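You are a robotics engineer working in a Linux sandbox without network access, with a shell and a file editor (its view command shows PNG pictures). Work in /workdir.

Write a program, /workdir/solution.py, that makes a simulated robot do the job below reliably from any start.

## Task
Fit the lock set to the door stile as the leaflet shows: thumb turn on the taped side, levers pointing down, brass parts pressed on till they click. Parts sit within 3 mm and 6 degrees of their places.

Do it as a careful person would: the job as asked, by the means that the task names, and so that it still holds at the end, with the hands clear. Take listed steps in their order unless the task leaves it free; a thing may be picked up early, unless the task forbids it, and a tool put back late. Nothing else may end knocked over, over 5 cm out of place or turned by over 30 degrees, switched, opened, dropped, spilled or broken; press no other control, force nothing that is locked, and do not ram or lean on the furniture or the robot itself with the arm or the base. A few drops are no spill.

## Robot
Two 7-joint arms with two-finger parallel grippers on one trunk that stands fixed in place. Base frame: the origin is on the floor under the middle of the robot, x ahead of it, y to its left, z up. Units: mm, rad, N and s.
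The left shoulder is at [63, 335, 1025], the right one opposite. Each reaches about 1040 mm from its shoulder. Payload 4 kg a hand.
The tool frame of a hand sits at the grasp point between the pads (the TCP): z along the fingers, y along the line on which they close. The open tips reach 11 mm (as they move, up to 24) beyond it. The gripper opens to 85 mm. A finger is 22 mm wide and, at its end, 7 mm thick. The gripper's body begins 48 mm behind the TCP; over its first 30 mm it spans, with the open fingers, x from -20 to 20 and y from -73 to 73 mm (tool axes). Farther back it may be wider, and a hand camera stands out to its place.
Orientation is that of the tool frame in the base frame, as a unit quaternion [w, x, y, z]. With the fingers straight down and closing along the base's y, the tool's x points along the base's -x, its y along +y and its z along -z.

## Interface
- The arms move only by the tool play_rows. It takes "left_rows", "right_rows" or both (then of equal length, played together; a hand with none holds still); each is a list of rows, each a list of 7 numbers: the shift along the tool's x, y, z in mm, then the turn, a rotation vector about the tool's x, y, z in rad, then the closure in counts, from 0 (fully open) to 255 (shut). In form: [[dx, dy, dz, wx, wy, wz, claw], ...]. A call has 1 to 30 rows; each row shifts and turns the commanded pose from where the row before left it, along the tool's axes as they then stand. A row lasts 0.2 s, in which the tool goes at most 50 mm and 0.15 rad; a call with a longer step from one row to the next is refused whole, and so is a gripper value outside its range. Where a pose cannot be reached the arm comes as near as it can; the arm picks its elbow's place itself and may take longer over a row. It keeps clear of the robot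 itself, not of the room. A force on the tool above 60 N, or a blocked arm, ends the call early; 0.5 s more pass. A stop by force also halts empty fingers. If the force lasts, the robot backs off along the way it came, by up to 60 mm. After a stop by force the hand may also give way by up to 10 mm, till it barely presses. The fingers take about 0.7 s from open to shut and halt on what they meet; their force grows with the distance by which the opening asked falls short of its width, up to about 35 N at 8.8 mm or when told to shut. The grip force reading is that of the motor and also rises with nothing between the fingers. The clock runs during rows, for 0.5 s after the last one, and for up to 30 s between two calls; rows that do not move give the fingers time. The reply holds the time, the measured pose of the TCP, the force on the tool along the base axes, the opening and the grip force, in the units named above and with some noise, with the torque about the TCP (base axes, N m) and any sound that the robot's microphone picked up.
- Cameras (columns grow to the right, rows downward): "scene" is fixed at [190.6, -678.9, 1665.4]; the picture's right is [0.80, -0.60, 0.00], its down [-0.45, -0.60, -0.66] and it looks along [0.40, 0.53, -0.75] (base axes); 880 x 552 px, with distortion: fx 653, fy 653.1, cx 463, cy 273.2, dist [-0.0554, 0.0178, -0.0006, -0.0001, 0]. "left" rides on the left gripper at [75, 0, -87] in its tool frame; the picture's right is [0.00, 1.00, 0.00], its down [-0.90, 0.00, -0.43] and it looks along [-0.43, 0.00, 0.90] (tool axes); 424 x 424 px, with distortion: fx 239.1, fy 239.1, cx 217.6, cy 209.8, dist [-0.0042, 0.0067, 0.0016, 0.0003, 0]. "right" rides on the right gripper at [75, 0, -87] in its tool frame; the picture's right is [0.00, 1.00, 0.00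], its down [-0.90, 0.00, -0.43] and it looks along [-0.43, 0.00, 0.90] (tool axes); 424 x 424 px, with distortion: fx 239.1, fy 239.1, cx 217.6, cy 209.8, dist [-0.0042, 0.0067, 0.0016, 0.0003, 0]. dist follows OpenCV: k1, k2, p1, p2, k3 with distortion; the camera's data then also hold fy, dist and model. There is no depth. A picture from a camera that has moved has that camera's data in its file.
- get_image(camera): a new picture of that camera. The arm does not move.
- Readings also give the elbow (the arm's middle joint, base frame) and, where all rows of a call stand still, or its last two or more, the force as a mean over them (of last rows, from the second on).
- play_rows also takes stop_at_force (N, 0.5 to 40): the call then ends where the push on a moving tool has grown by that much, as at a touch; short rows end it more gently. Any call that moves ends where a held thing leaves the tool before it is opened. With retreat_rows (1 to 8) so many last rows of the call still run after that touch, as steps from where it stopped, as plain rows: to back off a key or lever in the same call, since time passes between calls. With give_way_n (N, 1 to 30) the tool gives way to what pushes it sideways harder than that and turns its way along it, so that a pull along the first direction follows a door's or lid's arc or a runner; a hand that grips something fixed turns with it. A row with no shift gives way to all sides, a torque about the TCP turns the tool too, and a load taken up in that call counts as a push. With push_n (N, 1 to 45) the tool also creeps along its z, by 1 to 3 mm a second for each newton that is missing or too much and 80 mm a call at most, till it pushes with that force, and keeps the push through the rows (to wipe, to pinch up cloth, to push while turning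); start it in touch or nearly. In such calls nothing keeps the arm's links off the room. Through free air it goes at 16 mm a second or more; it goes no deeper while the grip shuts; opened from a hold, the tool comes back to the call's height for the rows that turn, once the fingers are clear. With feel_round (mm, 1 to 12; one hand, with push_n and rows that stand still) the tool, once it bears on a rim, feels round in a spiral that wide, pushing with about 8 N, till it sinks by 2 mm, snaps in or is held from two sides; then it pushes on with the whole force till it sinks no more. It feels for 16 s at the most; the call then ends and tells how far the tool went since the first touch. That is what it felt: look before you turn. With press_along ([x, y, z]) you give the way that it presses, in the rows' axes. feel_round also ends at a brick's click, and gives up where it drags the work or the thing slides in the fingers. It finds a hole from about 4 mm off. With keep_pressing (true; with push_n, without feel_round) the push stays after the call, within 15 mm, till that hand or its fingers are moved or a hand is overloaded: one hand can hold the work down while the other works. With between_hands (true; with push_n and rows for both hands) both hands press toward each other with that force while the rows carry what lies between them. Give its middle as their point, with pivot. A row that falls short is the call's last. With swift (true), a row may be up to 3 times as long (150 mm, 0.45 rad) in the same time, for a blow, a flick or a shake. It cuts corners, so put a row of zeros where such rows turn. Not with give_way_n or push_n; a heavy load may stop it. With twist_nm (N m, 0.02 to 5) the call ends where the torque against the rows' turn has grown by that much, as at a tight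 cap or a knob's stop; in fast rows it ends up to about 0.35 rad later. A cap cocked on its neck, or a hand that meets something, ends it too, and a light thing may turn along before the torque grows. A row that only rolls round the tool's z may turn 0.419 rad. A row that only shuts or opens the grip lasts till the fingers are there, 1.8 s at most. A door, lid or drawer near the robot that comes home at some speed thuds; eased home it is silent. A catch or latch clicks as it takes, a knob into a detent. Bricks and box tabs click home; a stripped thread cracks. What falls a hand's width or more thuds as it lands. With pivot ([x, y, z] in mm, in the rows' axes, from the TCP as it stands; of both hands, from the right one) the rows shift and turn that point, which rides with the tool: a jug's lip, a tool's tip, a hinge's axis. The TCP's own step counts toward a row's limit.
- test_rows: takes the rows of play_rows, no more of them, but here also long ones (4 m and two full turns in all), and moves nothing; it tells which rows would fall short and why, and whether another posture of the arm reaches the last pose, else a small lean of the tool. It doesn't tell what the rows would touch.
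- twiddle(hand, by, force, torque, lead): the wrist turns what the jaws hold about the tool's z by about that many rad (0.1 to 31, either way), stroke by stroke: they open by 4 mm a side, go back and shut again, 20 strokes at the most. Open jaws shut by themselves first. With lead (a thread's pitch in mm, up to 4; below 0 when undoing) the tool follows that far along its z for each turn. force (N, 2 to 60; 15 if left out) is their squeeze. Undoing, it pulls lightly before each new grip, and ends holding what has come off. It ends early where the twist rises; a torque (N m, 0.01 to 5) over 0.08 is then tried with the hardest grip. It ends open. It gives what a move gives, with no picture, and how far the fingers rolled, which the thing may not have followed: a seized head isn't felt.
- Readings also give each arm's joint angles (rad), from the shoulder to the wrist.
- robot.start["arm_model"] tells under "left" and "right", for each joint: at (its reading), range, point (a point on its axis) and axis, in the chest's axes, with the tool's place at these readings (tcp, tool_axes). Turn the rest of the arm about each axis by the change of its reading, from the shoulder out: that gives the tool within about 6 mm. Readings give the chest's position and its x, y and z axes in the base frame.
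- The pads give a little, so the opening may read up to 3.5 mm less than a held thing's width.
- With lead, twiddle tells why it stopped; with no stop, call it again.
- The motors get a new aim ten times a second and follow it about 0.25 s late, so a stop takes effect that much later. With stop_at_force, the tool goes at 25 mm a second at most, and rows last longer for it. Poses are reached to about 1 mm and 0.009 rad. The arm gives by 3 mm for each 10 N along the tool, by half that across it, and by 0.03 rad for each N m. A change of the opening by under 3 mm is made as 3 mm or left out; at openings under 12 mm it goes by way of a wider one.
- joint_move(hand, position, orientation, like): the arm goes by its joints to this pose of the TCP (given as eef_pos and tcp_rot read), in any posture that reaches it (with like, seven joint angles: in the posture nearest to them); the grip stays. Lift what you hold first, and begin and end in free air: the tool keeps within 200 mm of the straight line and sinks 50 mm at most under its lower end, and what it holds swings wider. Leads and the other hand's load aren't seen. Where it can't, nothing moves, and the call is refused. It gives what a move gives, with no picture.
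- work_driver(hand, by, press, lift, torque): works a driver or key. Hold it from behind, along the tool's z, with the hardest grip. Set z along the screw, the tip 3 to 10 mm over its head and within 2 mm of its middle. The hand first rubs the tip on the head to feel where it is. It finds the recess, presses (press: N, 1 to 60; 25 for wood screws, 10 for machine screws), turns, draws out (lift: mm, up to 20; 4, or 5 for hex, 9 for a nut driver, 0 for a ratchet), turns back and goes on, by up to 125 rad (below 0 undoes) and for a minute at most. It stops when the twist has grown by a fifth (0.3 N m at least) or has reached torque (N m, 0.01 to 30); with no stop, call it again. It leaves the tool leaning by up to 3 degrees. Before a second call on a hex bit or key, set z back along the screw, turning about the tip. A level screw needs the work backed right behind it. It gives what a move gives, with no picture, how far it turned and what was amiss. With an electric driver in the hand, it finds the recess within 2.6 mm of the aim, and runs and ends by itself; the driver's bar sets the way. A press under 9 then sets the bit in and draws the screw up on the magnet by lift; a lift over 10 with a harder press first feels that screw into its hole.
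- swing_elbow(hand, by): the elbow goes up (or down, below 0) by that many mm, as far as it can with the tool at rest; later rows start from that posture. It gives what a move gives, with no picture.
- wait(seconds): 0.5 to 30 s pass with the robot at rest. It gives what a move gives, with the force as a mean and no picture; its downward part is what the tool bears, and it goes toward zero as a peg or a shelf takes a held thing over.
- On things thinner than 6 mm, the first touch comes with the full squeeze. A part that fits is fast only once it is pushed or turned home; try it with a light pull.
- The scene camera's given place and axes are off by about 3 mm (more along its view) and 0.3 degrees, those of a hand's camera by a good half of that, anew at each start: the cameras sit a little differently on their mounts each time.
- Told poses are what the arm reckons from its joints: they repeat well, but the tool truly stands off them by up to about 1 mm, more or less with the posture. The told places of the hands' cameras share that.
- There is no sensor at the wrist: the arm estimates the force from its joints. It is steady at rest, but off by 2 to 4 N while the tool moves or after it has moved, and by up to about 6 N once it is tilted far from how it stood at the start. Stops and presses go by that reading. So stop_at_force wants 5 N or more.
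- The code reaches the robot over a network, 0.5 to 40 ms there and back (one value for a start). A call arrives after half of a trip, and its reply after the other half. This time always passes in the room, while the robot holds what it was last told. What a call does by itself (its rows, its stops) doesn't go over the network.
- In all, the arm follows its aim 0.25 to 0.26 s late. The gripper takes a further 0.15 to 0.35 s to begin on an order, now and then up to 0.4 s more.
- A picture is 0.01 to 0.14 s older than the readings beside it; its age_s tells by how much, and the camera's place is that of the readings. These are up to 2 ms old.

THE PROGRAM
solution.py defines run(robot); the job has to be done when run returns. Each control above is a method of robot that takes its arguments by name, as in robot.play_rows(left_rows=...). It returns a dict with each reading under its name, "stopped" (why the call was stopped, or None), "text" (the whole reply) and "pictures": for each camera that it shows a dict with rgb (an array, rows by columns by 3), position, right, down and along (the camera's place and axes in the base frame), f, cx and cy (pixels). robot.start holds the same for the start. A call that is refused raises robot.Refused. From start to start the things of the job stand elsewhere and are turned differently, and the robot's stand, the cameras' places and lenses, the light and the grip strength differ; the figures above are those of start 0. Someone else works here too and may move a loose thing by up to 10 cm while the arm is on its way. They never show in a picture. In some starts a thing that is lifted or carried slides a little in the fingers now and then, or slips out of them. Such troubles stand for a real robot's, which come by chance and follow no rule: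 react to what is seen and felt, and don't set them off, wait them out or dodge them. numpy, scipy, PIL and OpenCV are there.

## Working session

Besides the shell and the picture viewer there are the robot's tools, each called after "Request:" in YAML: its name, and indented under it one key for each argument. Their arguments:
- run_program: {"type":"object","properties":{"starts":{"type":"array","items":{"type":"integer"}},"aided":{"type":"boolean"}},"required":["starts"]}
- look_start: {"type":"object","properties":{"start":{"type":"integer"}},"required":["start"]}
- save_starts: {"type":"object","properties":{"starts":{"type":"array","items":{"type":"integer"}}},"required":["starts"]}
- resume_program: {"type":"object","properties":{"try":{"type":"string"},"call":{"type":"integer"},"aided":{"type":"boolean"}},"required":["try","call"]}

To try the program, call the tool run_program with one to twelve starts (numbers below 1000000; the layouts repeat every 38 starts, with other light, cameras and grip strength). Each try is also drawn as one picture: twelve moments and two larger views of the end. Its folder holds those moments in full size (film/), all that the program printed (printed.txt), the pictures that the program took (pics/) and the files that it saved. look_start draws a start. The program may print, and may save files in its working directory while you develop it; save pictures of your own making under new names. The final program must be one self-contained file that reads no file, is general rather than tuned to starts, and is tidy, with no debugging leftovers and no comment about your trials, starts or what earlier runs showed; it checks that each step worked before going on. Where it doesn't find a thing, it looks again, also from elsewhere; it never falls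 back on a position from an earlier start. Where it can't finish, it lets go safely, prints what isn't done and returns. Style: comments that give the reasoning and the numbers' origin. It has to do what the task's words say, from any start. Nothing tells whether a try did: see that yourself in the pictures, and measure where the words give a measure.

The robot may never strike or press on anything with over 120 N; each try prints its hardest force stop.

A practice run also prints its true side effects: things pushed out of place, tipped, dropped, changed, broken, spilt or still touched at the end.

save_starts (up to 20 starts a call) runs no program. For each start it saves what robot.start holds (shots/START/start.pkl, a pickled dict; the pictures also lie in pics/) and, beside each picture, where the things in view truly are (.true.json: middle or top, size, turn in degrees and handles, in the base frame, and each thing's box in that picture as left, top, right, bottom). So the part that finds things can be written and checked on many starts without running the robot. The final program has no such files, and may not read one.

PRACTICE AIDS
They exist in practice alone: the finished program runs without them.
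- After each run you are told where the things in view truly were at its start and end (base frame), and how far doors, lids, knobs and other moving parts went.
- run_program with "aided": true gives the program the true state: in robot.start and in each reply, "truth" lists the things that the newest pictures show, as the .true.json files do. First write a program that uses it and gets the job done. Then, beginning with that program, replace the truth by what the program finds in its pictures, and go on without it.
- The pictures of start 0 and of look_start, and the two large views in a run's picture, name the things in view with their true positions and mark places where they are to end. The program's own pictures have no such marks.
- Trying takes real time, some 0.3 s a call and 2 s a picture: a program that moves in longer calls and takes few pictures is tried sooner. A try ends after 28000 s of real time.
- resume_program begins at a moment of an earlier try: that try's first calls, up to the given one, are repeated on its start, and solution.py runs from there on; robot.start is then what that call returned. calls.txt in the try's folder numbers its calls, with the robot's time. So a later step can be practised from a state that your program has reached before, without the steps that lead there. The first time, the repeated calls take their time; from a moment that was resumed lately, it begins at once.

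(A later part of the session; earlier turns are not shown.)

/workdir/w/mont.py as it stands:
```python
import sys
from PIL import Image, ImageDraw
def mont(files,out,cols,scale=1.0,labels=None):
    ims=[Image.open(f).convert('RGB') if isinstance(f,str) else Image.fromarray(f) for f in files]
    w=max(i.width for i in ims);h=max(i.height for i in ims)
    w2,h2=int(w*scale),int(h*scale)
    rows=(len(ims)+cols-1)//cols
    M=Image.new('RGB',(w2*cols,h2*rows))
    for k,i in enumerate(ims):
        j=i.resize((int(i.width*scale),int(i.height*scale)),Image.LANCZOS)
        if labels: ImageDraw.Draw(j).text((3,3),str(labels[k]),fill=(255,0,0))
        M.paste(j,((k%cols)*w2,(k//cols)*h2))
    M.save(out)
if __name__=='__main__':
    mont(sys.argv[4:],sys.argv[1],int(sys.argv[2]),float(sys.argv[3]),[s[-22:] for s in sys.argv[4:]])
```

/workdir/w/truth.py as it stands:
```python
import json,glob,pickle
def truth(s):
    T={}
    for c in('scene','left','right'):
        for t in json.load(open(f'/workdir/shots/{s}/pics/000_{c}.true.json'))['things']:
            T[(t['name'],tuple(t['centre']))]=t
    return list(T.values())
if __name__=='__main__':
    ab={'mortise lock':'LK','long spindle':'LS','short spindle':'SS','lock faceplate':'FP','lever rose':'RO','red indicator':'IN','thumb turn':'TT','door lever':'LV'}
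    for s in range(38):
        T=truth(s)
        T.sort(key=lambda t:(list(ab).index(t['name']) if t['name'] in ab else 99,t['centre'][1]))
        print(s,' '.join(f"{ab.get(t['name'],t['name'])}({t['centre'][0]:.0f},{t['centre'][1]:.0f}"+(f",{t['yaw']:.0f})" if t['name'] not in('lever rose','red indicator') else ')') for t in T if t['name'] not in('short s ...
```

```bash
cd /workdir; cat src/i_watch.py; cat w/log.py w/f.sh w/xh.py; ls; ls -d tries/* runs/* 2>/dev/null | tail -20
```

```text
# ---------------------------------------------------------------------------
# Watching the work.  A hand's camera lies in the very plane in which a part slides
# between the pads, so held and fitted parts are measured by the other hand's camera.
# ---------------------------------------------------------------------------

# Slides between the pads that are looked for (tool axes): up to 8 mm and 16 degrees.
SLIDES = spread(8, 0, 8, 1.0, [turn(Y, a * DEG) for a in range(-16, 17)])
STILE_MARKS = spaced(edge_points(STILE_WOOD[1:3]), 30)


def hand_screen(arm, tool=None):
    return hand_shape(arm.width) + HAND_BODY, arm.at if tool is None else tool


def stile_in(bench, views, screens=()):
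    """The stile as an arm sees it from where it is: that cancels the arm's own error of about 1 mm."""
    return fit(STILE, bench.stile, views, (2, 2, 2, 0.1, 0.1, 0.5), reach=5, screens=bench.fitted() + list(screens))[0]


def watch(bench, arm, part, at, merit, tools):
    """Aim an arm's camera at a part that is `at` a pose by the stile.

    `merit` rates a line of sight from 0 to 1; the other hand is at the first of `tools` and will
    go on to the others.
    """
    points = apply(at, part.kind.balls[:, :3])
    middle, hand = points.mean(0), hand_screen(arm.other, tools[0])
    nearest = 200 + np.ptp(points, axis=0).max() / 2
    eyes = [eye for more in (0, 90) for _, eye in eyes_round(middle, nearest + more, range(15, 91, 15))]
    shown = np.array([1 - np.any([hidden(*screen, eye, points, grow=1) for screen in bench.screens(part) + [hand]], 0).mean()
                      for eye in eyes])
    costs = [4 * (1 - merit(unit(eye - middle))) + 3 * (1 - share) + 2 * hidden(*hand, eye, apply(bench.stile, STILE_MARKS)).mean()
             + (np.linalg.norm(eye - middle) - nearest) / 120 + np.linalg.norm(eye - (arm.at @ arm.mount)[:3, 3]) / 1000
             for eye, share in zip(eyes, shown / max(shown.max(), 0.01))]
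    arm.face(middle, zip(costs, eyes), np.vstack([placed(T, arm.other.carried()) for T in tools]))


def settled(model, T, view, near, far, slack, screens):
    """Fit a model among the changes `near` its pose T, unless one of the `far` ones fits clearly better."""
    close, away = (fit(model, scan(model, T, [view], changes, screens), [view], slack, 3.0, screens) for changes in (near, far))
    return away if away[1] > close[1] + 0.06 else close


def held_pose(part, view, tool, slack, screens):
    """Where a view across the pads shows a held part, the hand being at `tool`."""
    pads = shift(z=tip_reach(part.grip.width) - 8)
    model, screens = posed(part.kind.model, inv(pads) @ part.held), [hand_screen(part.arm, tool), *screens]
    T, _ = settled(model, tool @ pads, view, spread(2, min(slack[1], 2), 2, 0.5), SLIDES, slack, screens)
    return T @ inv(pads) @ part.held


def stands_out(bench, part):
    """How far out of its place a fitted part stands, seen from the side; raises Lost if it isn't there.

    Steel may be as bright as the bench behind it, so it is looked for from up to three sides.
    """
    axis, tried = (bench.stile @ part.place)[:3, 2], []
    # Only a spindle can go in too far.
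    heights = np.arange(-8, part.kind.short + 8, 0.5) if "spindle" in part.kind.name else np.arange(0, part.kind.entry, 0.5)
    for _ in range(3):
        arm = min(bench.rig.arms, key=lambda arm: abs(arm.at[:3, 2] @ axis))
        watch(bench, arm, part, bench.stile @ part.place,
              lambda way: (1 - (way @ axis) ** 2) * all(way @ before < 0.85 for before in tried), [arm.other.at])
        view, hand = arm.look(), hand_screen(arm.other)
        stile = stile_in(bench, [view], [hand])
        place, screens = stile @ part.place, [(STILE, stile), hand, *bench.fitted(but=part)]
        T, share = settled(part.kind.model, place, view, [shift(z=z) for z in heights if abs(z) < 2],
                           [shift(z=z) for z in heights], (0.7, 0.7, 1.5, 0.5, 0.5, 1), screens)
        if share > 0.25:
            return (inv(place) @ T)[2, 3]
        tried.append(unit(view.eye - place[:3, 3]))
    raise Lost()




# ======== development logging (never part of the final program) ========
import time as _time, pickle as _pickle, traceback as _tb, builtins as _b
np.set_printoptions(precision=1, suppress=True, linewidth=200)
_LOG = open("log.txt", "w"); _S = {"n": 0, "depth": 0, "rig": None, "pics": [], "job": None}
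def L(*a):
    r = _S["rig"]
    _b.print("%4d %5.0f %s" % (_S["n"], r.reading["time"] if r else 0, " " * _S["depth"]) + " ".join(str(x) for x in a), file=_LOG, flush=True)
def print(*a):
    L("PRINT", *a); _b.print("[%d]" % _S["n"], *a)
def _d(D): return "%s %s" % (D[:3, 3], rotvec(D) / DEG)
def _wrap(cls, name, before=None, after=None):
    f = getattr(cls, name)
    def g(*a, **k):
        if before: L(name, before(*a, **k))
        _S["depth"] += 1
        try: r = f(*a, **k)
        finally: _S["depth"] -= 1
        if after: L(name, "->", after(r, *a, **k))
        return r
    setattr(cls, name, g)
_order = Rig.order
def _order2(self, arm, control, **a):
    _S["rig"] = self; _S["n"] += 1
    try: return _order(self, arm, control, **a)
    except self.robot.Refused as e: _S["n"] -= 1; L("REFUSED", str(e)[:40], arm.name, np.round(arm.joints,2).tolist(), np.round(a.get("like", 0),2).tolist(), np.round(arm.other.joints,2).tolist()); raise
    finally:
        r = self.reading
        if r.get("truth"): _S["truth"] = r["truth"]
        if r.get("heard") or (r.get("stopped") and "as was asked" not in r["stopped"]): L("#", arm.name, control, r.get("heard"), r.get("stopped"))
        if "feel_round" in a: L("#", [l for l in r["text"].split("\n") if not l.startswith(("left_", "right_", "chest", "time", "stops so"))])
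Rig.order = _order2
_picture = Rig.picture
def _picture2(self, c):
    _S["rig"] = self; _S["n"] += 1; r = self.robot.get_image(camera=c); _S["truth"] = r.get("truth"); return r["pictures"][c]
Rig.picture = _picture2
_view = Arm.view
def _view2(self, p):
    v = _view(self, p); job = _S["job"]; v.n = len(_S["pics"])
    _S["pics"].append(dict(n=_S["n"], arm=self.name, frame=v.frame, tool=v.screens[0][1], width=self.width, stile=job.bench.stile, truth=_S.get("truth"),
        parts=[(q.kind.name, q.at, q.held if q.arm is self else None, q.place) for q in job.bench.parts]))
    _pickle.dump(_S["pics"], open("views.pkl", "wb")); return v
Arm.view = _view2
def _truth(part):
    t = [q for q in (_S.get("truth") or []) if isinstance(q, dict) and q.get("name", "").endswith(part.kind.name)]
    return [(q["centre"], q["yaw"], q["tilt"]) for q in t]
def _grip(p): return "%s w%.0f #%d" % (p.arm.name, p.grip.width, p.kind.grips.index(p.grip)) if p.arm else "-"
_wrap(Job, "do", lambda s, st: "======== " + st.title + " cpu %.0f" % _time.process_time())
_wrap(Bench, "survey", None, lambda r, s: "%s leaflet %s " % (_d(s.stile), None if s.leaflet is None else s.leaflet[:2, 3]) + " ".join("%s%s" % (p.kind.name, None if p.at is None else p.spot[:2, 3]) for p in s.parts))
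_wrap(Bench, "find", lambda s, p: p.last, lambda r, s, p: (p.spot[:2, 3], (p.kind.lies + p.kind.falls).index(p.lie), _truth(p)))
_wrap(Bench, "refresh", None, lambda r, s, v, p, anew: ("pic%d" % v.n, None if p.at is None else (p.spot[:3, 3], round(yaw_of(p.spot) / DEG)), _truth(p)))
_sighting = Bench.sighting
def _sighting2(self, kind, lie, chart, spot, twins):
    r = _sighting(self, kind, lie, chart, spot, twins)
    if r[1] > 0.2 or _S["depth"] > 2: L("sight", kind.name, (kind.lies + kind.falls).index(lie), r[0][:2, 3], "%.2f" % r[1])
    return r
Bench.sighting = _sighting2
_wrap(Planner, "pick", None, lambda r, s, at: r and "%.1f %s #%d z%s" % (r[0], r[1].name, s.kind.grips.index(r[2]), r[3][:3, 2]))
_wrap(Job, "pick", lambda s, p, pl: "", lambda r, s, p, pl: _grip(p))
_wrap(Job, "grasp", None, lambda r, s, p, arm, g, at: "width %.1f F%s off %s" % (arm.width, arm.force, _d(p.held @ g.T)))
_C={'lock':(0,0,-30),'faceplate':(0,0,-1.5),'long spindle':(0,0,0),'short spindle':(0,0,0),'indicator':(0,0,10.5),'thumb turn':(0,0,18.2),'rose':(0,0,5),'lever':(-45,0,29)}
_S["cases"]=[]
def _case(**k): _S["cases"].append(k); _pickle.dump(_S["cases"], open("cases.pkl", "wb"))
def _near(part, p):
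    t = _truth(part); return min(t, key=lambda t: np.linalg.norm(t[0] - p)) if t else None
_hp = held_pose
def held_pose(part, view, tool, slack, screens):
    r = _hp(part, view, tool, slack, screens); held = inv(tool) @ r; c = _C[part.kind.name]; t = _near(part, apply(r, c))
    _case(f="held", pic=view.n, kind=part.kind.name, width=part.grip.width, armw=part.arm.width, held=part.held, tool=tool, at=part.arm.at, slack=slack, stile=screens[0][1] if screens else None, truth=t, out=held, nominal=inv(part.grip.T))
    L("held_pose pic%d w%.1f off %s %s" % (view.n, part.arm.width, _d(held @ part.grip.T), _S["fits"]), "" if t is None else "err %s tilt %s/%.0f" % (apply(inv(part.arm.at), t[0]) - apply(held, c), t[2], np.arccos(np.clip(r[2, 2], -1, 1)) / DEG))
    return r
_so = stands_out
def stands_out(bench, part):
    r = "lost"
    try: r = _so(bench, part); return r
    finally:
        t = _near(part, part.last); n = len(_S["pics"]) - 1
        _case(f="out", pic=n, kind=part.kind.name, place=part.place, truth=t, out=r, hands=[(a.name, a.at, a.width) for a in bench.rig.arms])
        L("stands_out pic%d %s %s %s" % (n, r if r == "lost" else round(r, 1), _S["fits"], t))
_si = stile_in
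def stile_in(bench, views, screens=()):
    r = _si(bench, views, screens); L("sight stile pic%d %s %s" % (views[-1].n, _d(r), _S["fits"][-1])); return r
_wrap(Job, "centre_spindle", lambda s, p, pl: _state(p.arm), lambda r, s, p, pl: _state(p.arm))
for _n in ("hand_over", "set_down", "back_up", "secure", "recover"): _wrap(Job, _n, lambda *a: "")
def _ins(s, p, st, goal): _S["goal"] = (s, p, goal); return _grip(p)
_wrap(Job, "insert", _ins)
_lu = Job.line_up
def _lu2(s, p, goal): _S["place"] = _lu(s, p, goal); return _S["place"]
Job.line_up = _lu2
def _state(arm):
    s, p, goal = _S.get("goal") or (None, None, None)
    if p is None or p.arm is not arm or "place" not in _S: return "%s at %s F%s w%.1f" % (arm.name, arm.at[:3, 3], arm.force - arm.idle_force, arm.width)
    G = _S["place"]
    sp = [(q["name"][0], q["centre"][1]) for q in (_S.get("truth") or []) if isinstance(q, dict) and "spindle" in q["name"] and abs(q["centre"][2] - 863) < 3]
    return "%s F%s w%.1f %s" % (_d(inv(G) @ arm.at @ p.held), (arm.force - arm.idle_force) @ G[:3, :3], arm.width, sp)
_wrap(Arm, "creep", None, lambda r, arm, *a: "%s %s" % (r, _state(arm)))
_wrap(Arm, "push", None, lambda r, arm, way, f: "%s %s" % (f, _state(arm)))
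_wrap(Arm, "rub", None, lambda r, arm, way, f, **k: "%s %s %s" % (f, k or "", _state(arm)))
_wrap(Arm, "tare", None, lambda r, arm: "%s %s" % (arm.idle_force, _state(arm)))
_wrap(Arm, "travel", None, lambda r, arm, T, then=(), ask=True: "%s %s q%s" % (arm.name, T[:3, 3].round(), arm.joints))
_fit = fit
def fit(*a, **k):
    r = _fit(*a, **k); _S["fits"] = (_S.get("fits") or [])[-1:] + [round(r[1], 2)]; return r
_init = Job.__init__
def _init2(self, robot): _S["job"] = self; _init(self, robot); _S["rig"] = self.rig
Job.__init__ = _init2
_run = run
def run(robot):
    try: _run(robot)
    except Exception: L(_tb.format_exc()); _b.print(_tb.format_exc()[-600:])
    L("END", [(q["name"], q["centre"]) for q in _S.get("truth") or []])
    _b.print("time", _S["rig"].reading["time"], "calls", _S["n"], "cpu %.0f" % _time.process_time())
#!/bin/bash
# f.sh RUN START FROM TO WIDTH
cut -c1-$5 /workdir/runs/$1_start$2/log.txt | grep -v -E "travel|sight" | awk -v a=$3 -v b=$4 '$1>=a && $1<=b' | cut -c1-5,12- | tr -s ' '
import numpy as np
from scipy.spatial.transform import Rotation as Rot
class H:
    def __init__(s, robot, hand): s.robot, s.hand, s.r, s.side, s.claw = robot, hand, robot.start, 1 if hand == "left" else -1, 255
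    def p(s): return np.array(s.r[s.hand + "_eef_pos"])
    def R(s):
        w, x, y, z = s.r[s.hand + "_tcp_rot"]; return Rot.from_quat([x, y, z, w]).as_matrix()
    def move(s, tag, d=(0, 0, 0), w=(0,0,0), n=1, claw=None, rest=0, **o):
        if claw is not None: s.claw = claw
        row = np.r_[np.array(d, float) @ s.R() / n, np.array(w, float) @ s.R() / n, s.claw].tolist()
        s.r = r = s.robot.play_rows(**{s.hand + "_rows": [row] * n + [[0]*6+[s.claw]]*rest}, **o)
        t = [q["centre"]+[q["yaw"],q["tilt"]] for q in r.get("truth") or [] if isinstance(q, dict) and ("door" in q["name"] or "long" in q["name"])]
        if tag: print(tag, s.p(), r[s.hand+"_ft_force"], r[s.hand+"_wrist_torque"], r[s.hand+"_gripper_width"], r.get("heard") or "", (r["stopped"] or "")[:20], " ".join("%d,%d,%d/%d,%d" % tuple(c) for c in t))
        return r.get("heard") or ""
__pycache__
pics
runs
shots
solution.py
src
src_bak8
start0
w
runs/032_start532
runs/032_start533
runs/032_start534
runs/032_start535
runs/033_start534
runs/034_start534
runs/035_start534
runs/036_start534
runs/037_start534
runs/038_start534
runs/039_start534
runs/040_start515
runs/041_start534
runs/042_start515
runs/043_start526
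runs/044_start526
runs/045_start534
runs/046_start534
runs/047_start534
runs/048_start526
```

```bash
cd /workdir; grep -n -E "====|PRINT|pop" runs/032_start534/log.txt | cut -c1-120 | tail -32; echo; grep -n -E "====|PRINT" runs/032_start524/log.txt | cut -c1-140
```

```text
449: 653   991   PRINT The rose sits in its place, but no click was heard.
450: 653   991 do ======== right lever cpu 69
492: 739  1132 do ======== left lever cpu 77
504: 754  1158  PRINT left lever: it slipped out of the fingers
557: 841  1276   # left play_rows pop None
558: 842  1278 do ======== indicator cpu 92
570: 861  1305 do ======== thumb turn cpu 94
582: 885  1341 do ======== right lever cpu 95
594: 902  1369 do ======== left lever cpu 96
670: 999  1546   # left play_rows pop None
671:1000  1548 do ======== indicator cpu 106
683:1017  1574 do ======== thumb turn cpu 108
695:1033  1606 do ======== right lever cpu 110
707:1054  1634 do ======== left lever cpu 111
761:1103  1745  PRINT left lever: it slipped out of the fingers
821:1182  1900   # left play_rows pop None
822:1183  1902 do ======== indicator cpu 132
834:1205  1932 do ======== thumb turn cpu 134
846:1221  1960 do ======== right lever cpu 135
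858:1243  1993 do ======== left lever cpu 136
933:1342  2157   # left play_rows pop None
934:1343  2160 do ======== indicator cpu 147
946:1361  2186 do ======== thumb turn cpu 149
958:1377  2215 do ======== right lever cpu 150
970:1397  2246 do ======== left lever cpu 151
1046:1496  2424   # left play_rows pop None
1047:1497  2426 do ======== indicator cpu 162
1059:1519  2456 do ======== thumb turn cpu 163
1071:1535  2485 do ======== right lever cpu 165
1083:1557  2518 do ======== left lever cpu 165
1159:1661  2698   # left play_rows pop None
1162:1665  2712 PRINT Not done: indicator, thumb turn, right lever, left lever

45:   7    17 do ======== lock cpu 17
77:  57   103 do ======== long spindle cpu 21
115: 125   217 do ======== short spindle cpu 25
151: 199   349 do ======== faceplate cpu 32
187: 267   436 do ======== indicator cpu 36
222: 329   540 do ======== thumb turn cpu 43
280: 423   686 do ======== right rose cpu 59
324: 511   820 do ======== left rose cpu 66
335: 533   860  PRINT left rose: the fingers shut to 0 mm, not to 50
497: 725  1237   PRINT The rose sits in its place, but no click was heard.
498: 725  1237 do ======== left lever cpu 95
561: 868  1464 do ======== right lever cpu 108
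601: 955  1601 PRINT The lock set is fitted.
```

```bash
cd /workdir; cat src/h_bench.py
```

```text
# ---------------------------------------------------------------------------
# Keeping track of what is where.
# ---------------------------------------------------------------------------

# Points on the bench (stile's frame) to look at: the two sides first, then what those views miss.
LOOKOUTS = [(0, 240), (0, -240), (-170, 70), (-170, -70), (190, 130), (150, -110), (-110, 440), (-110, -440),
            (190, 400), (120, -400)]


def look_down(arm, point, distance, screens, steepness=90):
    """A view of a point on the bench, from as near that angle (degrees) as the arm comfortably gets."""
    eyes = [(rise, eye) for rise, eye in eyes_round(point, distance, (90, 78, 66, 54))
            if not any(hidden(model, T, eye, point[None] + 10 * Z, grow=15)[0] for model, T in screens)]
    arm.face(point, [(0.03 * abs(steepness - rise) + (steepness < 90) * arm.rig.chance.uniform(), eye) for rise, eye in eyes])
    return arm.look()


class Bench:
    def __init__(self, rig):
        self.rig, self.room = rig, rig.room
        kinds = make_kinds()
        self.parts = [Part(kinds[name]) for name in [*kinds, "rose", "lever"]]
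        self.stile = self.leaflet = None

    def all(self, name):
        return [part for part in self.parts if part.kind.name == name]

    def fitted(self, but=None):
        return [(part.kind.model, self.stile @ part.place) for part in self.parts if part.place is not None and part is not but]

    def screens(self, but=None):
        """What may hide the bench."""
        return [(STILE + BRACKETS, self.stile)] + self.fitted(but) + ([] if self.leaflet is None else [(LEAFLET, self.leaflet)])

    def chart(self, view):
        return Chart(view, self.stile, self.screens())

    def lay(self, part, lie, spot):
        """Note that a part lies at a spot."""
        part.lie, part.at, part.last = lie, spot @ lie.T, spot[:3, 3]
        self.room.put(part, part.kind.model, part.at)
        if lie is self.all("lock")[0].kind.lies[0]:
            self.room.put("holder", HOLDER, spot)

    def forget(self, part):
        part.at = None
        self.room.remove(part)

    def fix(self, part, place):
        """Note that a part is at its place (stile's frame)."""
        part.arm, part.place, part.last = None, place, apply(self.stile, place[:3, 3])
        self.room.put(part, part.kind.model, self.stile @ place)

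    def unfix(self, part):
        part.place, part.disturbed, part.misses = None, True, 0
        part.clicked = part.pressed = part.done = False
        self.room.remove(part)

    def missing(self):
        return [part for part in self.parts if part.at is None and part.arm is None and part.place is None]

    def survey(self):
        """Find the stile, the leaflet and the parts."""
        pictures = self.rig.reading["pictures"]
        for arm in self.rig.arms:
            arm.calibrate(pictures[arm.name])
        # Until the bench has been seen, the hands stay above the tallest thing on it, the leaflet.
        self.room.put("unseen", [Box((250, 2000), (-2000, 2000), (0, 1010))], np.eye(4))
        views = [View(pictures["scene"])] + [arm.view(pictures[arm.name]) for arm in self.rig.arms]
        self.stile, share = find_stile(views)
        for arm in self.rig.arms:
            if share < 0.33:
                views = [look_down(arm, np.array([580, 100 * arm.side - 80, BENCH_Z]), 520, [])]
                self.stile, share = find_stile(views)
                arm.park()
        if share < 0.33:
            raise Trouble("the stile wasn't found")
        self.room.put("fixed", STILE + BRACKETS + WALLS, self.stile)
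        self.room.put("bench", [Box((-2000, 2000), (-2000, 2000), (0, BENCH_Z))], np.eye(4))
        self.room.top = apply(self.stile, (BENCH.low + BENCH.high) / 2)[:2], (BENCH.high - BENCH.low)[:2] / 2
        views = [self.look_out(x, y) for x, y in LOOKOUTS[:2]]
        self.stile = scan(STILE, self.stile, views, spread(10, 10, 0, 2, [turn(Z, a * DEG) for a in range(-3, 4)]))
        self.stile = fit(STILE, self.stile, views, (3, 3, 0.3, 0.05, 0.05, 2), reach=4)[0]
        self.room.put("fixed", STILE + BRACKETS + WALLS, self.stile)
        self.leaflet = find_leaflet([self.chart(view) for view in views + [View(self.rig.picture("scene"))]], self.stile)
        if self.leaflet is not None:
            self.room.put("leaflet", LEAFLET, self.leaflet)
        self.room.remove("unseen")
        self.spot(self.missing(), [self.chart(view) for view in views])
        self.search(self.missing(), LOOKOUTS[2:])

    def look_out(self, x, y, distance=520, steepness=90):
        arm = self.rig.arm(y)
        if np.linalg.norm(arm.other.at[:2, 3] - apply(self.stile, (x, y, 0))[:2]) < 300:
            arm.other.park()
        return look_down(arm, apply(self.stile, (x, y, -180)), distance, self.screens(), steepness)

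    def search(self, parts, lookouts, steepness=90):
        """Look from place after place till the parts are found."""
        for x, y in lookouts:
            parts = [part for part in parts if part.at is None]
            if not parts:
                return
            try:
                self.spot(parts, [self.chart(self.look_out(x, y, 420, steepness))])
            except Trouble:
                continue

    def find(self, part):
        """Look for a lost part, first where it was last, and then all over again aslant, out of the glare."""
        lookouts, part.disturbed = LOOKOUTS, True
        if part.last is not None:
            last = np.clip(apply(inv(self.stile), part.last)[:2], (-200, -600), (250, 600))
            last[1] = np.copysign(max(abs(last[1]), 70), last[1])  # beside the stile, not on it
            self.search([part], [last])
            lookouts = [last] + sorted(LOOKOUTS, key=lambda point: np.linalg.norm(point - last))
        for steepness in (66, 90):
            self.search([part], lookouts, steepness)
        if part.at is None:
            raise Trouble("it wasn't found")

    def sighting(self, kind, lie, chart, spot, twins):
        """Measure a thing at a spot; the red knob is what tells the indicator from the thumb turn."""
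        spot, score = lie.measure(chart, spot, twins)
        if lie is kind.lies[0] and kind.name in ("indicator", "thumb turn"):
            red = chart.read("red", apply(spot, circle(shift(z=21), 4, 2)[0])).mean() > 0
            score *= red == (kind.name == "indicator")
        return spot, score

    def is_taken(self, lie, spot, but):
        """Whether another part is known to lie there."""
        probes = apply(spot, lie.inner) - 2 * Z
        return any(hidden(part.kind.model, part.at, 1e6 * Z, probes * (1, 1, 0) + BENCH_Z * Z, grow=2).mean() > 0.3
                   for part in self.parts if part.at is not None and part is not but and part.kind.grips and but.kind.grips)

    def spot(self, parts, charts):
        """Give places to those of the parts that the charts show, the surest sightings first."""
        sightings = []
        for kind in {part.kind.name: part.kind for part in parts}.values():
            disturbed = any(part.disturbed for part in parts if part.kind is kind)
            for lie, chart in itertools.product(kind.lies + kind.falls * disturbed, charts):
                for guess in lie.guesses(chart, 4):
                    spot, score = self.sighting(kind, lie, chart, guess, lie.twins)
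                    if score > kind.least:
                        doubt = 0.7 if lie.stand and any(part.doubted for part in parts if part.kind is kind) else 1
                        sightings.append((score * lie.odds(chart, spot) * doubt, spot, kind, lie))
        parts = list(parts)
        for _, spot, kind, lie in sorted(sightings, key=lambda sighting: -sighting[0]):
            part = next((part for part in parts if part.kind is kind), None)
            if part and not self.is_taken(lie, spot, part):
                self.lay(part, lie, spot)
                parts.remove(part)

    def refresh(self, view, wanted, anew):
        """Measure the parts that a close view shows; any may have been moved meanwhile.

        With `anew`, the wanted part's way of lying is decided afresh, as it is seen better now.
        Without, the fingers are about to hide it, and a poorer score will do.
        """
        chart, moved = self.chart(view), []
        for part in self.parts:
            if part.at is not None and (part is wanted or part.lie.shown(chart, part.spot) > 0.8):
                twins = part.lie.twins if anew and part is wanted else (0,)
                spot, score = self.sighting(part.kind, part.lie, chart, part.spot, twins)
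                if score > part.kind.least * (1 if anew else 0.7) and not (anew and part is wanted and (part.disturbed or part.doubted)):
                    self.lay(part, part.lie, spot)
                else:
                    moved.append(part)
        if wanted in moved:
            self.forget(wanted)
            wanted.disturbed = True
        self.spot(moved, [chart])

    def free_spots(self, part, lie):
        """Spots where a part could lie with room round it, by places, the easiest for both arms first."""
        places = apply(self.stile, level_grid(np.arange(-205, 150, 35), np.arange(-420, 421, 35), -180).reshape(-1, 3))
        places[:, 2] = BENCH_Z
        for place in places[np.argsort(cdist(places, [arm.shoulder for arm in self.rig.arms]).max(1))]:
            spots = np.array([pose(place) @ roll for roll in rolls(12)])
            balls = np.array([placed(spot @ lie.T, part.kind.balls) for spot in spots])
            yield spots[(self.room.gap(balls, skip=[part, "bench"]) > 20) & on_bench(self.stile, balls[..., :3], 25).all(1)]
```

```bash
cd /workdir; w/f.sh 032 524 511 725 190 | grep -v "^ *[0-9]* *tare" | head -120
```

```text
 511 stands_out pic68 0.5 [0.65, 0.65] ([531.0, -77.0, 863.0], 0.0, 90)
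 511 do ======== left rose cpu 66
 511 pick 
 511 pick -> 0.7 left #3 z[-0.2 0. -1. ]
 516 refresh -> ('pic69', (array([602.7, 185.9, 739.5]), -18), [([601.0, 187.0, 745.0], -150.0, 0), ([531.0, -77.0, 863.0], 0.0, 90)])
 520 refresh -> ('pic70', (array([601.9, 186.2, 739.5]), 1), [([601.0, 187.0, 745.0], -150.0, 0), ([531.0, -77.0, 863.0], 0.0, 90)])
 522 creep -> False left at [602.9 186.6 763.1] F[-0.5 -2.3 -1.1] w62.3
 533 PRINT left rose: the fingers shut to 0 mm, not to 50
 533 recover 
 536 pick 
 536 pick -> 0.7 left #4 z[ 0.2 0. -1. ]
 540 refresh -> ('pic71', (array([644.9, 149.6, 740.3]), 10), [([647.0, 149.0, 745.0], -159.0, 0), ([531.0, -77.0, 863.0], 0.0, 90)])
 540 pick -> -
 540 pick 
 540 pick -> 0.8 left #2 z[-0.2 -0.1 -1. ]
 543 refresh -> ('pic72', (array([646.2, 148.1, 739.8]), 1), [([647.0, 149.0, 745.0], -159.0, 0), ([531.0, -77.0, 863.0], 0.0, 90)])
 543 pick -> -
 543 pick 
 543 pick -> 5.9 right #20 z[ 0. 0.2 -1. ]
 549 refresh -> ('pic73', (array([646.1, 148.3, 739.5]), -2), [([647.0, 149.0, 745.0], -159.0, 0), ([531.0, -77.0, 863.0], 0.0, 90)])
 549 pick -> -
 549 pick 
 549 pick -> 0.8 left #5 z[ 0.2 0. -1. ]
 554 refresh -> ('pic74', (array([648.5, 148.5, 739.6]), -2), [([647.0, 149.0, 745.0], -159.0, 0), ([531.0, -77.0, 863.0], 0.0, 90)])
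 554 pick -> -
 554 pick 
 554 pick -> 5.9 right #23 z[ 0.1 0.2 -1. ]
 559 refresh -> ('pic75', (array([646.3, 148.3, 739.7]), -19), [([647.0, 149.0, 745.0], -159.0, 0), ([531.0, -77.0, 863.0], 0.0, 90)])
 563 refresh -> ('pic76', (array([647.2, 148.5, 739.8]), -19), [([647.0, 149.0, 745.0], -159.0, 0), ([531.0, -77.0, 863.0], 0.0, 90)])
 565 creep -> False right at [646.3 147.4 764.2] F[-2.5 1.8 1.4] w62.3
 572 grasp -> width 49.6 F[-1. 1.2 0.7] off [0.2 0. 0.1] [0. 0.1 0. ]
 574 pick -> right w50 #23
 574 hand_over 
 579 held_pose pic77 w49.6 off [-0.8 -3.5 -0.5] [-2.4 -0.3 -0.5] [0.61, 0.61] err [1.9 2.1 0.6] tilt 90/90
 582 creep -> False left at [ 450.3 98. 1061.8] F[-0.9 1.6 -0.2] w62.3
 585 grasp -> width 48.8 F[-1. 5.6 3. ] off [-0.3 0. 2.3] [ 0. -0. 0.]
 588 insert left w50 #3
 600 held_pose pic80 w48.8 off [-0.7 -0. 5.1] [ 0. -3.2 -0. ] [0.62, 0.62] err [-0.8 0.3 -0.8] tilt 94/87
 605 held_pose pic82 w48.8 off [-0.7 -0. 5.2] [ 0. -3.4 -0. ] [0.63, 0.63] err [-0. 0.2 -1. ] tilt 91/90
 605 back_up 
 615 creep -> False right at [ 529.9 -127.8 862.9] F[-0.4 0.9 1.6] w0.0
 635 creep -> True [-0.4 0.4 7.1] [0. 0. 0.2] F[ 0.3 0.3 -0.3] w48.8 [('l', -49.0), ('s', -49.0)]
 636 creep -> True [-0.6 0.5 7.1] [0. 0. 0.2] F[-0.4 0.3 -0.7] w48.8 [('l', -49.0), ('s', -49.0)]
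 637 # ["left joints allow a turn about the tool's z of: [2.094, -5.76]", 'the left tool went since the first touch: [-2.0, -3.3, -1.2]', 'head pan, tilt: [-0.11, 0.953]']
 637 rub -> 8 {'feel_round': 3} [-1.7 -1.5 3.7] [ 0.4 -0.1 -0.8] F[ 0.7 -3.4 8.2] w48.8 [('l', -49.0), ('s', -50.0)]
 639 creep -> True [-1.4 -1.5 3.3] [-0.2 0. 0.2] F[ 0.2 0.5 -0.4] w48.8 [('l', -49.0), ('s', -50.0)]
 640 push -> 24 [-1.7 -1.2 0.9] [-0.3 0.2 0.2] F[-0.6 -0.5 -0.7] w48.8 [('l', -49.0), ('s', -50.0)]
 641 push -> 38 [-2.5 -0.5 -6.2] [0.1 0.2 0.3] F[ 0.2 -8.6 32.1] w48.5 [('l', -49.0), ('s', -50.0)]
 643 secure 
 647 stands_out pic84 -0.3 [0.62, 0.56] ([531.0, -16.0, 861.0], 2.0, 89)
 656 creep -> False left at [531.2 7.7 865.8] F[-1.1 6.2 0.1] w19.6
 657 push -> 24 left at [531.6 7.9 866.2] F[-0.5 4.5 0.5] w15.6
 658 push -> 38 left at [532.2 7.8 866.7] F[0.8 2.5 1. ] w16.7
 659 rub -> 10 {'circling': 2.5} left at [532.4 7.7 866.5] F[0.7 9.3 0. ] w16.7
 660 push -> 24 left at [532.4 7.8 866.9] F[ 0.4 4.7 -0.2] w16.7
 661 push -> 38 left at [532.5 7.8 867.7] F[-0.3 5.7 2.2] w16.7
 662 secure 
 666 stands_out pic86 -0.5 [0.63, 0.59] ([531.0, -16.0, 861.0], 0.0, 90)
 673 creep -> False left at [530.7 7.7 866.2] F[-2.6 6.4 -0.1] w19.6
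 674 push -> 24 left at [531.3 7.8 866.7] F[-2. 4.4 0.3] w15.6
 675 push -> 38 left at [532.7 7.9 866.6] F[-2.8 7.6 0.7] w19.9
 676 rub -> 10 {'circling': 2.5} left at [531.3 7.3 866. ] F[-3.1 9.7 -0.4] w20.3
 677 push -> 24 left at [531.9 7.7 866.6] F[-1.9 3.8 1.2] w22.8
 678 push -> 38 left at [531.2 7.5 866.6] F[-1.4 4.3 -0.6] w22.0
 679 secure 
 683 stands_out pic88 -0.8 [0.62, 0.56] ([531.0, -16.0, 861.0], 0.0, 90)
 690 creep -> False left at [530.3 7.4 865.7] F[-3.1 6.8 -1.1] w19.9
 691 push -> 24 left at [530.7 7.6 866.2] F[-1.1 7.3 1. ] w15.2
 692 push -> 38 left at [532.2 8. 866.5] F[-0.3 5. 1. ] w15.2
 693 rub -> 10 {'circling': 2.5} left at [533.3 7.6 865.9] F[ 0.8 9.5 -0.1] w20.3
 694 push -> 24 left at [532.4 7.7 866. ] F[-0.2 4. 0.7] w20.3
 695 push -> 38 left at [532.9 7.8 866.7] F[ 3.2 3.4 -0.3] w19.6
 696 secure 
 700 stands_out pic90 -0.3 [0.67, 0.57] ([531.0, -16.0, 861.0], 1.0, 90)
 715 creep -> False left at [530.9 7.8 866. ] F[-0.7 7.4 0.7] w19.9
 716 push -> 24 left at [532.5 7.8 866.3] F[0.3 4.7 1. ] w22.4
 717 push -> 38 left at [531.4 7.6 866.7] F[-3.5 7.5 2.2] w22.4
 718 rub -> 10 {'circling': 2.5} left at [532.5 7.5 865.8] F[-1.7 8.7 1.5] w16.7
 719 push -> 24 left at [532.3 7.6 866.1] F[-1. 5.9 2. ] w16.7
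 720 push -> 38 left at [532.3 7.5 866.9] F[-1.1 7.3 2.8] w16.7
 721 secure 
 725 stands_out pic92 -0.8 [0.65, 0.58] ([531.0, -16.0, 861.0], 0.0, 90)
 725 PRINT The rose sits in its place, but no click was heard.
 725 do ======== left lever cpu 95
 725 pick 
 725 pick -> 5.8 right #78 z[-0. -0. -1.]
```

```bash
cd /workdir; cat w/lv.py; grep -n -A6 "ROSE\b" src/d_models.py | head -30; sed -n '/^class Lie/,/^def /p' src/f_find.py; cut -c1-140 runs/032_start524/log.txt | awk '$1>=536 && $1<=563' | grep -E "sight rose|refresh"
```

```text
# lv.py RUN size cols [o] start:idx,idx ...
from dev import *
run,size,cols=sys.argv[1],int(sys.argv[2]),int(sys.argv[3]); ov='o' in sys.argv; ims=[]
for a in sys.argv[4:]:
    if a=='o': continue
    st,idx=a.split(':'); lg=Log(run,st)
    for i in idx.split(','):
        v=lg[int(i)]; im=overlay(v,items(v) if ov else [],S=2); cv2.putText(im,f'{st}:{i}',(10,40),0,1.3,(255,0,255),3); ims.append(im)
tile(ims,cols,size)
126:ROSE = [Rod((0, 0, 0), (0, 0, 9.4), 25.1), Ring((0, 0, 10), Z, 6.3)]
127-INDICATOR = [Rod((0, 0, 0), (0, 0, 9.2), 20.1), Rod((0, 0, 9), (0, 0, 20.6), 11.8, rims=(1,)),
128-             Ring((0, 0, 21), Z, 9.3)]
129-THUMB_TURN = [Rod((0, 0, 0), (0, 0, 9.2), 20.1), Rod((0, 0, 9), (0, 0, 19.6), 8.8, rims=(1,)),
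130-              Box((-14.7, 14.7), (-3.8, 3.8), (19.6, 36.3))]
131-NECK = 48.2  # from the lever's socket to the axis of its handle
132-LEVER = [Rod((0, 0, 0), (0, 0, 38), 9.4, rims=(0,)), Rod((-11, 0, NECK), (-100, 0, NECK), 9.4, rims=(1,)),
class Lie:
    """One way for a model to lie: its pose T over a spot on the bench, and probes in and round it.

    Its outline from above repeats `repeats` times in a turn (0: it is round); `twins` are the
    turns (degrees) among which its edges then decide.  `stand` is the height of the wooden thing
    that bears it, if any, and `wood` the share of its surround which that fills; `askew` is by how
    many mm and degrees something may prop it up.
    """

    def __init__(self, model, T, repeats=1, twins=(0,), stand=0.0, wood=0.0, askew=0.1):
        self.model, self.T, self.twins = posed(model, T), T, twins
        self.stand, self.wood, self.askew = stand, wood, askew
        self.colour = "metal" if stand else "thing"
        corners = edge_points(self.model)
        low, high = corners.min(0) - 12, corners.max(0) + 12
        points = level_grid(np.arange(low[0], high[0]), np.arange(low[1], high[1]), 0)
        overhead = 1e6 * Z
        covered = hidden(self.model, np.eye(4), overhead, points - Z)
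        for z in np.arange(max(low[2], 0), high[2], 3.0):
            points[hidden(self.model, np.eye(4), overhead, points * (1, 1, 0) + z * Z), 2] = z
        inward = ndimage.distance_transform_edt(covered)
        outward, nearest = ndimage.distance_transform_edt(~covered, return_indices=True)
        points[..., 2] = points[..., 2][tuple(nearest)]
        self.inner = spaced(points[(inward >= 3) & (inward <= 5)], 40)
        # Brass throws a coloured halo on the bench, so the outer probes keep well off it.
        self.outer = spaced(points[np.abs(outward - (7 if stand else 10)) <= 1], 40)
        # Neighbouring turns differ by 5 mm at the far end.
        step = 5 / np.linalg.norm(self.inner[:, :2], axis=1).max()
        self.yaws = np.arange(0, 2 * np.pi / repeats, step) if repeats else [0.0]
        self.slide = max(8, 0.2 * np.ptp(corners[:, 0]))  # a long thing's place is least sure along it

    def likeness(self, chart, places, yaw):
        """-1 to 1 for each place: the colour is found within the outline and not round it.

        Up to a third of the probes may be out of sight without loss.
        """
        inner, outer = (chart.read(self.colour, places[:, None] + apply(turn(Z, yaw), probes))
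                        for probes in (self.inner, self.outer))
        inner, outer = (values.mean(1) / np.maximum((values != 0).mean(1), 2 / 3) for values in (inner, outer))
        return (inner - outer) / 2

    def guesses(self, chart, count):
        """The likeliest spots (poses on the bench)."""
        places = chart.places
        scores, yaws = np.zeros(len(places)), np.zeros(len(places))
        for yaw in self.yaws:
            probes = apply(turn(Z, yaw), self.inner[:4])
            keep = np.flatnonzero(chart.read(self.colour, places + probes[0]) > 0.3)
            keep = keep[chart.read(self.colour, places[keep, None] + probes).mean(1) > 0.2]
            score = self.likeness(chart, places[keep], yaw)
            better = score > scores[keep]
            scores[keep[better]], yaws[keep[better]] = score[better], yaw
        for _ in range(count):
            best = scores.argmax()
            if scores[best] < 0.35:
                return
            yield pose(places[best]) @ turn(Z, yaws[best])
            scores[np.linalg.norm(places - places[best], axis=1) < 25] = 0

    def centred(self, chart, spot):
        """The middle of the nearby spots that fit the colours best; highlights don't mislead this."""
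        places = spot[:3, 3] + spread(self.slide, 8, 0, 1.0)[:, :3, 3] @ spot[:3, :3].T
        yaws = yaw_of(spot) + (self.yaws[1] * np.linspace(-1.5, 1.5, 7) if len(self.yaws) > 1 else np.zeros(1))
        scores = np.array([self.likeness(chart, places, yaw) for yaw in yaws])
        weights = np.exp((scores - scores.max()) / 0.03)
        place = np.average(places, 0, weights.sum(0))
        return pose((*place[:2], BENCH_Z)) @ turn(Z, np.average(yaws, 0, weights.sum(1)))

    def measure(self, chart, spot, twins):
        """Refine a spot; returns it with a score from 0 to 1, for edges and colour."""
        spot, found = self.centred(chart, spot), []
        step = 10 * DEG if len(self.yaws) == 1 else 1 * DEG
        changes = spread(2, 2, 0, 1.0, [turn(Z, a * step) for a in (0, -1, 1)])
        for twin in twins:
            T = scan(self.model, spot @ turn(Z, twin * DEG), [chart.view], changes, chart.screens)
            found.append(fit(self.model, T, [chart.view], (2, 2, max(self.askew, 0.7), self.askew, self.askew, 5),
                             max(self.askew, 3.0), chart.screens))
        spot, share = max(found, key=lambda item: item[1])
        return spot, share * self.likeness(chart, spot[None, :3, 3], yaw_of(spot))[0]

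    def odds(self, chart, spot):
        """A weight that decides between like lies on and off a stand, by the wood seen round the spot."""
        probes = apply(spot, self.outer * (1, 1, 0) + self.stand * Z)
        wood = np.mean(chart.read("thing", probes) - chart.read("metal", probes)) / 2
        return 0.6 + min(0.6 * wood / self.wood, 0.6) if self.stand else 1.0

    def shown(self, chart, spot):
        """The share of the thing that the chart would show at a spot."""
        return np.mean(chart.read("thing", apply(spot, self.inner)) != 0)


def stile_guesses(view):
 540   875    sight rose 0 [602.5 185. ] -0.01
 540   875    sight rose 0 [644.9 149.6] 0.76
 540   875    sight rose 0 [622.1 321.1] 0.10
 540   875    sight rose 0 [665.6 368.2] 0.13
 540   875    sight rose 0 [580.4 354.2] 0.06
 540   875    sight rose 1 [644.5 149.8] 0.73
 540   875    sight rose 1 [621.9 320.8] 0.11
 540   875    sight rose 1 [665.1 367.8] 0.13
 540   875    sight rose 1 [578.6 354.3] 0.06
 540   875   refresh -> ('pic71', (array([644.9, 149.6, 740.3]), 10), [([647.0, 149.0, 745.0], -159.0, 0), ([531.0, -77.0, 863.0], 0.0, 90)]
 543   881    sight rose 0 [646.3 148.2] 0.91
 543   881    sight rose 0 [646.3 148.2] 0.92
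 543   881    sight rose 0 [624.5 323.1] 0.14
 543   881    sight rose 0 [601.6 341.1] 0.07
 543   881    sight rose 0 [643.8 356.9] 0.07
 543   881    sight rose 1 [646.2 148.1] 0.92
 543   881    sight rose 1 [624.4 322.4] 0.19
 543   881    sight rose 1 [603.4 339.5] 0.08
 543   881    sight rose 1 [645.  361.5] 0.08
 543   881   refresh -> ('pic72', (array([646.2, 148.1, 739.8]), 1), [([647.0, 149.0, 745.0], -159.0, 0), ([531.0, -77.0, 863.0], 0.0, 90)])
 549   903    sight rose 1 [646.1 148.4] 0.92
 549   903    sight rose 0 [646.1 148.3] 0.92
 549   903    sight rose 0 [626.5 323.5] 0.17
 549   903    sight rose 1 [646.1 148.3] 0.92
 549   903    sight rose 1 [626.7 323.1] 0.18
 549   903   refresh -> ('pic73', (array([646.1, 148.3, 739.5]), -2), [([647.0, 149.0, 745.0], -159.0, 0), ([531.0, -77.0, 863.0], 0.0, 90)]
 554   923    sight rose 0 [648.4 148.4] 0.92
 554   923    sight rose 0 [648.4 148.4] 0.90
 554   923    sight rose 0 [628.8 323.8] 0.17
 554   923    sight rose 0 [601.9 344.4] 0.08
 554   923    sight rose 0 [642.9 340.4] 0.12
 554   923    sight rose 1 [648.5 148.5] 0.92
 554   923    sight rose 1 [629.1 323.3] 0.20
 554   923    sight rose 1 [601.8 344.3] 0.09
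 554   923    sight rose 1 [643.1 341.1] 0.12
 554   923   refresh -> ('pic74', (array([648.5, 148.5, 739.6]), -2), [([647.0, 149.0, 745.0], -159.0, 0), ([531.0, -77.0, 863.0], 0.0, 90)]
 559   946    sight rose 1 [646.3 148.3] 0.91
 559   946    sight rose 0 [646.3 148.2] 0.91
 559   946    sight rose 0 [627.  323.6] 0.18
 559   946    sight rose 1 [646.3 148.3] 0.91
 559   946    sight rose 1 [627.2 323.3] 0.20
 559   946   refresh -> ('pic75', (array([646.3, 148.3, 739.7]), -19), [([647.0, 149.0, 745.0], -159.0, 0), ([531.0, -77.0, 863.0], 0.0, 90)
 563   951    sight rose 1 [647.2 148.5] 0.65
 563   951   refresh -> ('pic76', (array([647.2, 148.5, 739.8]), -19), [([647.0, 149.0, 745.0], -159.0, 0), ([531.0, -77.0, 863.0], 0.0, 90)
```

```bash
cd /workdir/w; sed -n 1,200p dev.py | grep -E "^def |^class |^    def " ; PYTHONPATH=. python lv.py 032 500 3 524:72,73,76,84,86,92; cd ..; grep -l "rose" runs/*/log.txt | while read f; do grep -H -E "(find|refresh) ->.*, 1[678][0-9]\)" $f | cut -c1-200 | head -3; done | head -20
```

```text
def qpose(p,q): return pose(p,Rotation.from_quat([q[1],q[2],q[3],q[0]]).as_matrix())
def overlay(view,items,S=3,crop=None,gamma=1.0,screens=()):
def fitshape(build,p0,obs,slack,iters=(4,3,2,1.3,1,0.8,0.8),psig=3.0):
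def calib(pic):
class Run:
    def __init__(s,name):
    def files(s,h): return sorted(glob.glob(f'{s.dir}/pics/*_{h}.png'))
    def view(s,n,h,width=85):
def ortho(v,T,xr,yr,res):
class Fake:
    def __init__(s,st=0): s.start=pickle.load(open(f'/workdir/shots/{st}/start.pkl','rb'))
def setj(arm,q):
def survey(run):
def truepose(t):
class Log:
    def __init__(s,run,st):
    def __len__(s): return len(s.d)
    def __getitem__(s,i):
def items(v):
def tile(ims,cols,size=None):
runs/020_start503/log.txt:  12    44   refresh -> ('pic4', (array([624.7, 282.2, 740. ]), 179), [([600.0, 284.0, 799.0], -91.0, 0)])
runs/020_start503/log.txt:  15    47   refresh -> ('pic5', (array([624. , 282.6, 740.3]), 179), [([600.0, 284.0, 799.0], -91.0, 0)])
runs/020_start503/log.txt:  19    52   refresh -> ('pic6', (array([623. , 282.4, 739.6]), 179), [([600.0, 284.0, 799.0], -91.0, 0)])
runs/028_start519/log.txt:  85   180   refresh -> ('pic15', (array([ 445.3, -359.2,  740. ]), 161), [([441.0, -358.0, 749.0], -20.0, 8)])
runs/028_start519/log.txt:  89   185   refresh -> ('pic16', (array([ 444.3, -358.6,  739.9]), 160), [([441.0, -358.0, 749.0], -20.0, 8)])
runs/028_start519/log.txt: 100   200   refresh -> ('pic17', (array([ 441.4, -358. ,  740. ]), 160), [([441.0, -358.0, 749.0], -20.0, 8)])
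runs/028_start521/log.txt: 360   589   refresh -> ('pic52', (array([ 545.9, -152.4,  740.8]), 161), [([547.0, -152.0, 758.0], -20.0, 0)])
runs/032_start524/log.txt: 335   562   refresh -> ('pic48', (array([ 537.8, -104.2,  740.3]), 172), [([538.0, -102.0, 758.0], -10.0, 0)])
runs/032_start529/log.txt: 270   522  find -> (array([ 532.5, -176.9]), 1, [([533.0, -177.0, 744.0], 55.0, 180)])
runs/032_start529/log.txt: 273   528   refresh -> ('pic43', (array([ 533.6, -176.9,  743.1]), 54), [([533.0, -177.0, 744.0], 55.0, 180)])
runs/032_start529/log.txt: 277   533   refresh -> ('pic44', (array([ 533.7, -176.4,  742.1]), 54), [([533.0, -177.0, 744.0], 55.0, 180)])
runs/032_start530/log.txt: 357   621   refresh -> ('pic49', (array([436.6, -28.4, 740.4]), 170), [([437.0, -28.0, 758.0], 167.0, 0)])
runs/032_start530/log.txt: 361   626   refresh -> ('pic50', (array([435.7, -28.2, 741.3]), 168), [([437.0, -28.0, 758.0], 167.0, 0)])Traceback (most recent call last):
  File "/workdir/w/lv.py", line 2, in <module>
    from dev import *
  File "/workdir/w/dev.py", line 3, in <module>
    for _f in sorted(glob.glob('/workdir/src/[a-y]_*.py')): exec(compile(open(_f).read(),_f,'exec'))
                                                            ~~~~^^^^^^^^^^^^^^^^^^^^^^^^^^^^^^^^^^^^
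  File "/workdir/src/a_geom.py", line 6, in <module>
    import cv2
ModuleNotFoundError: No module named 'cv2'
```

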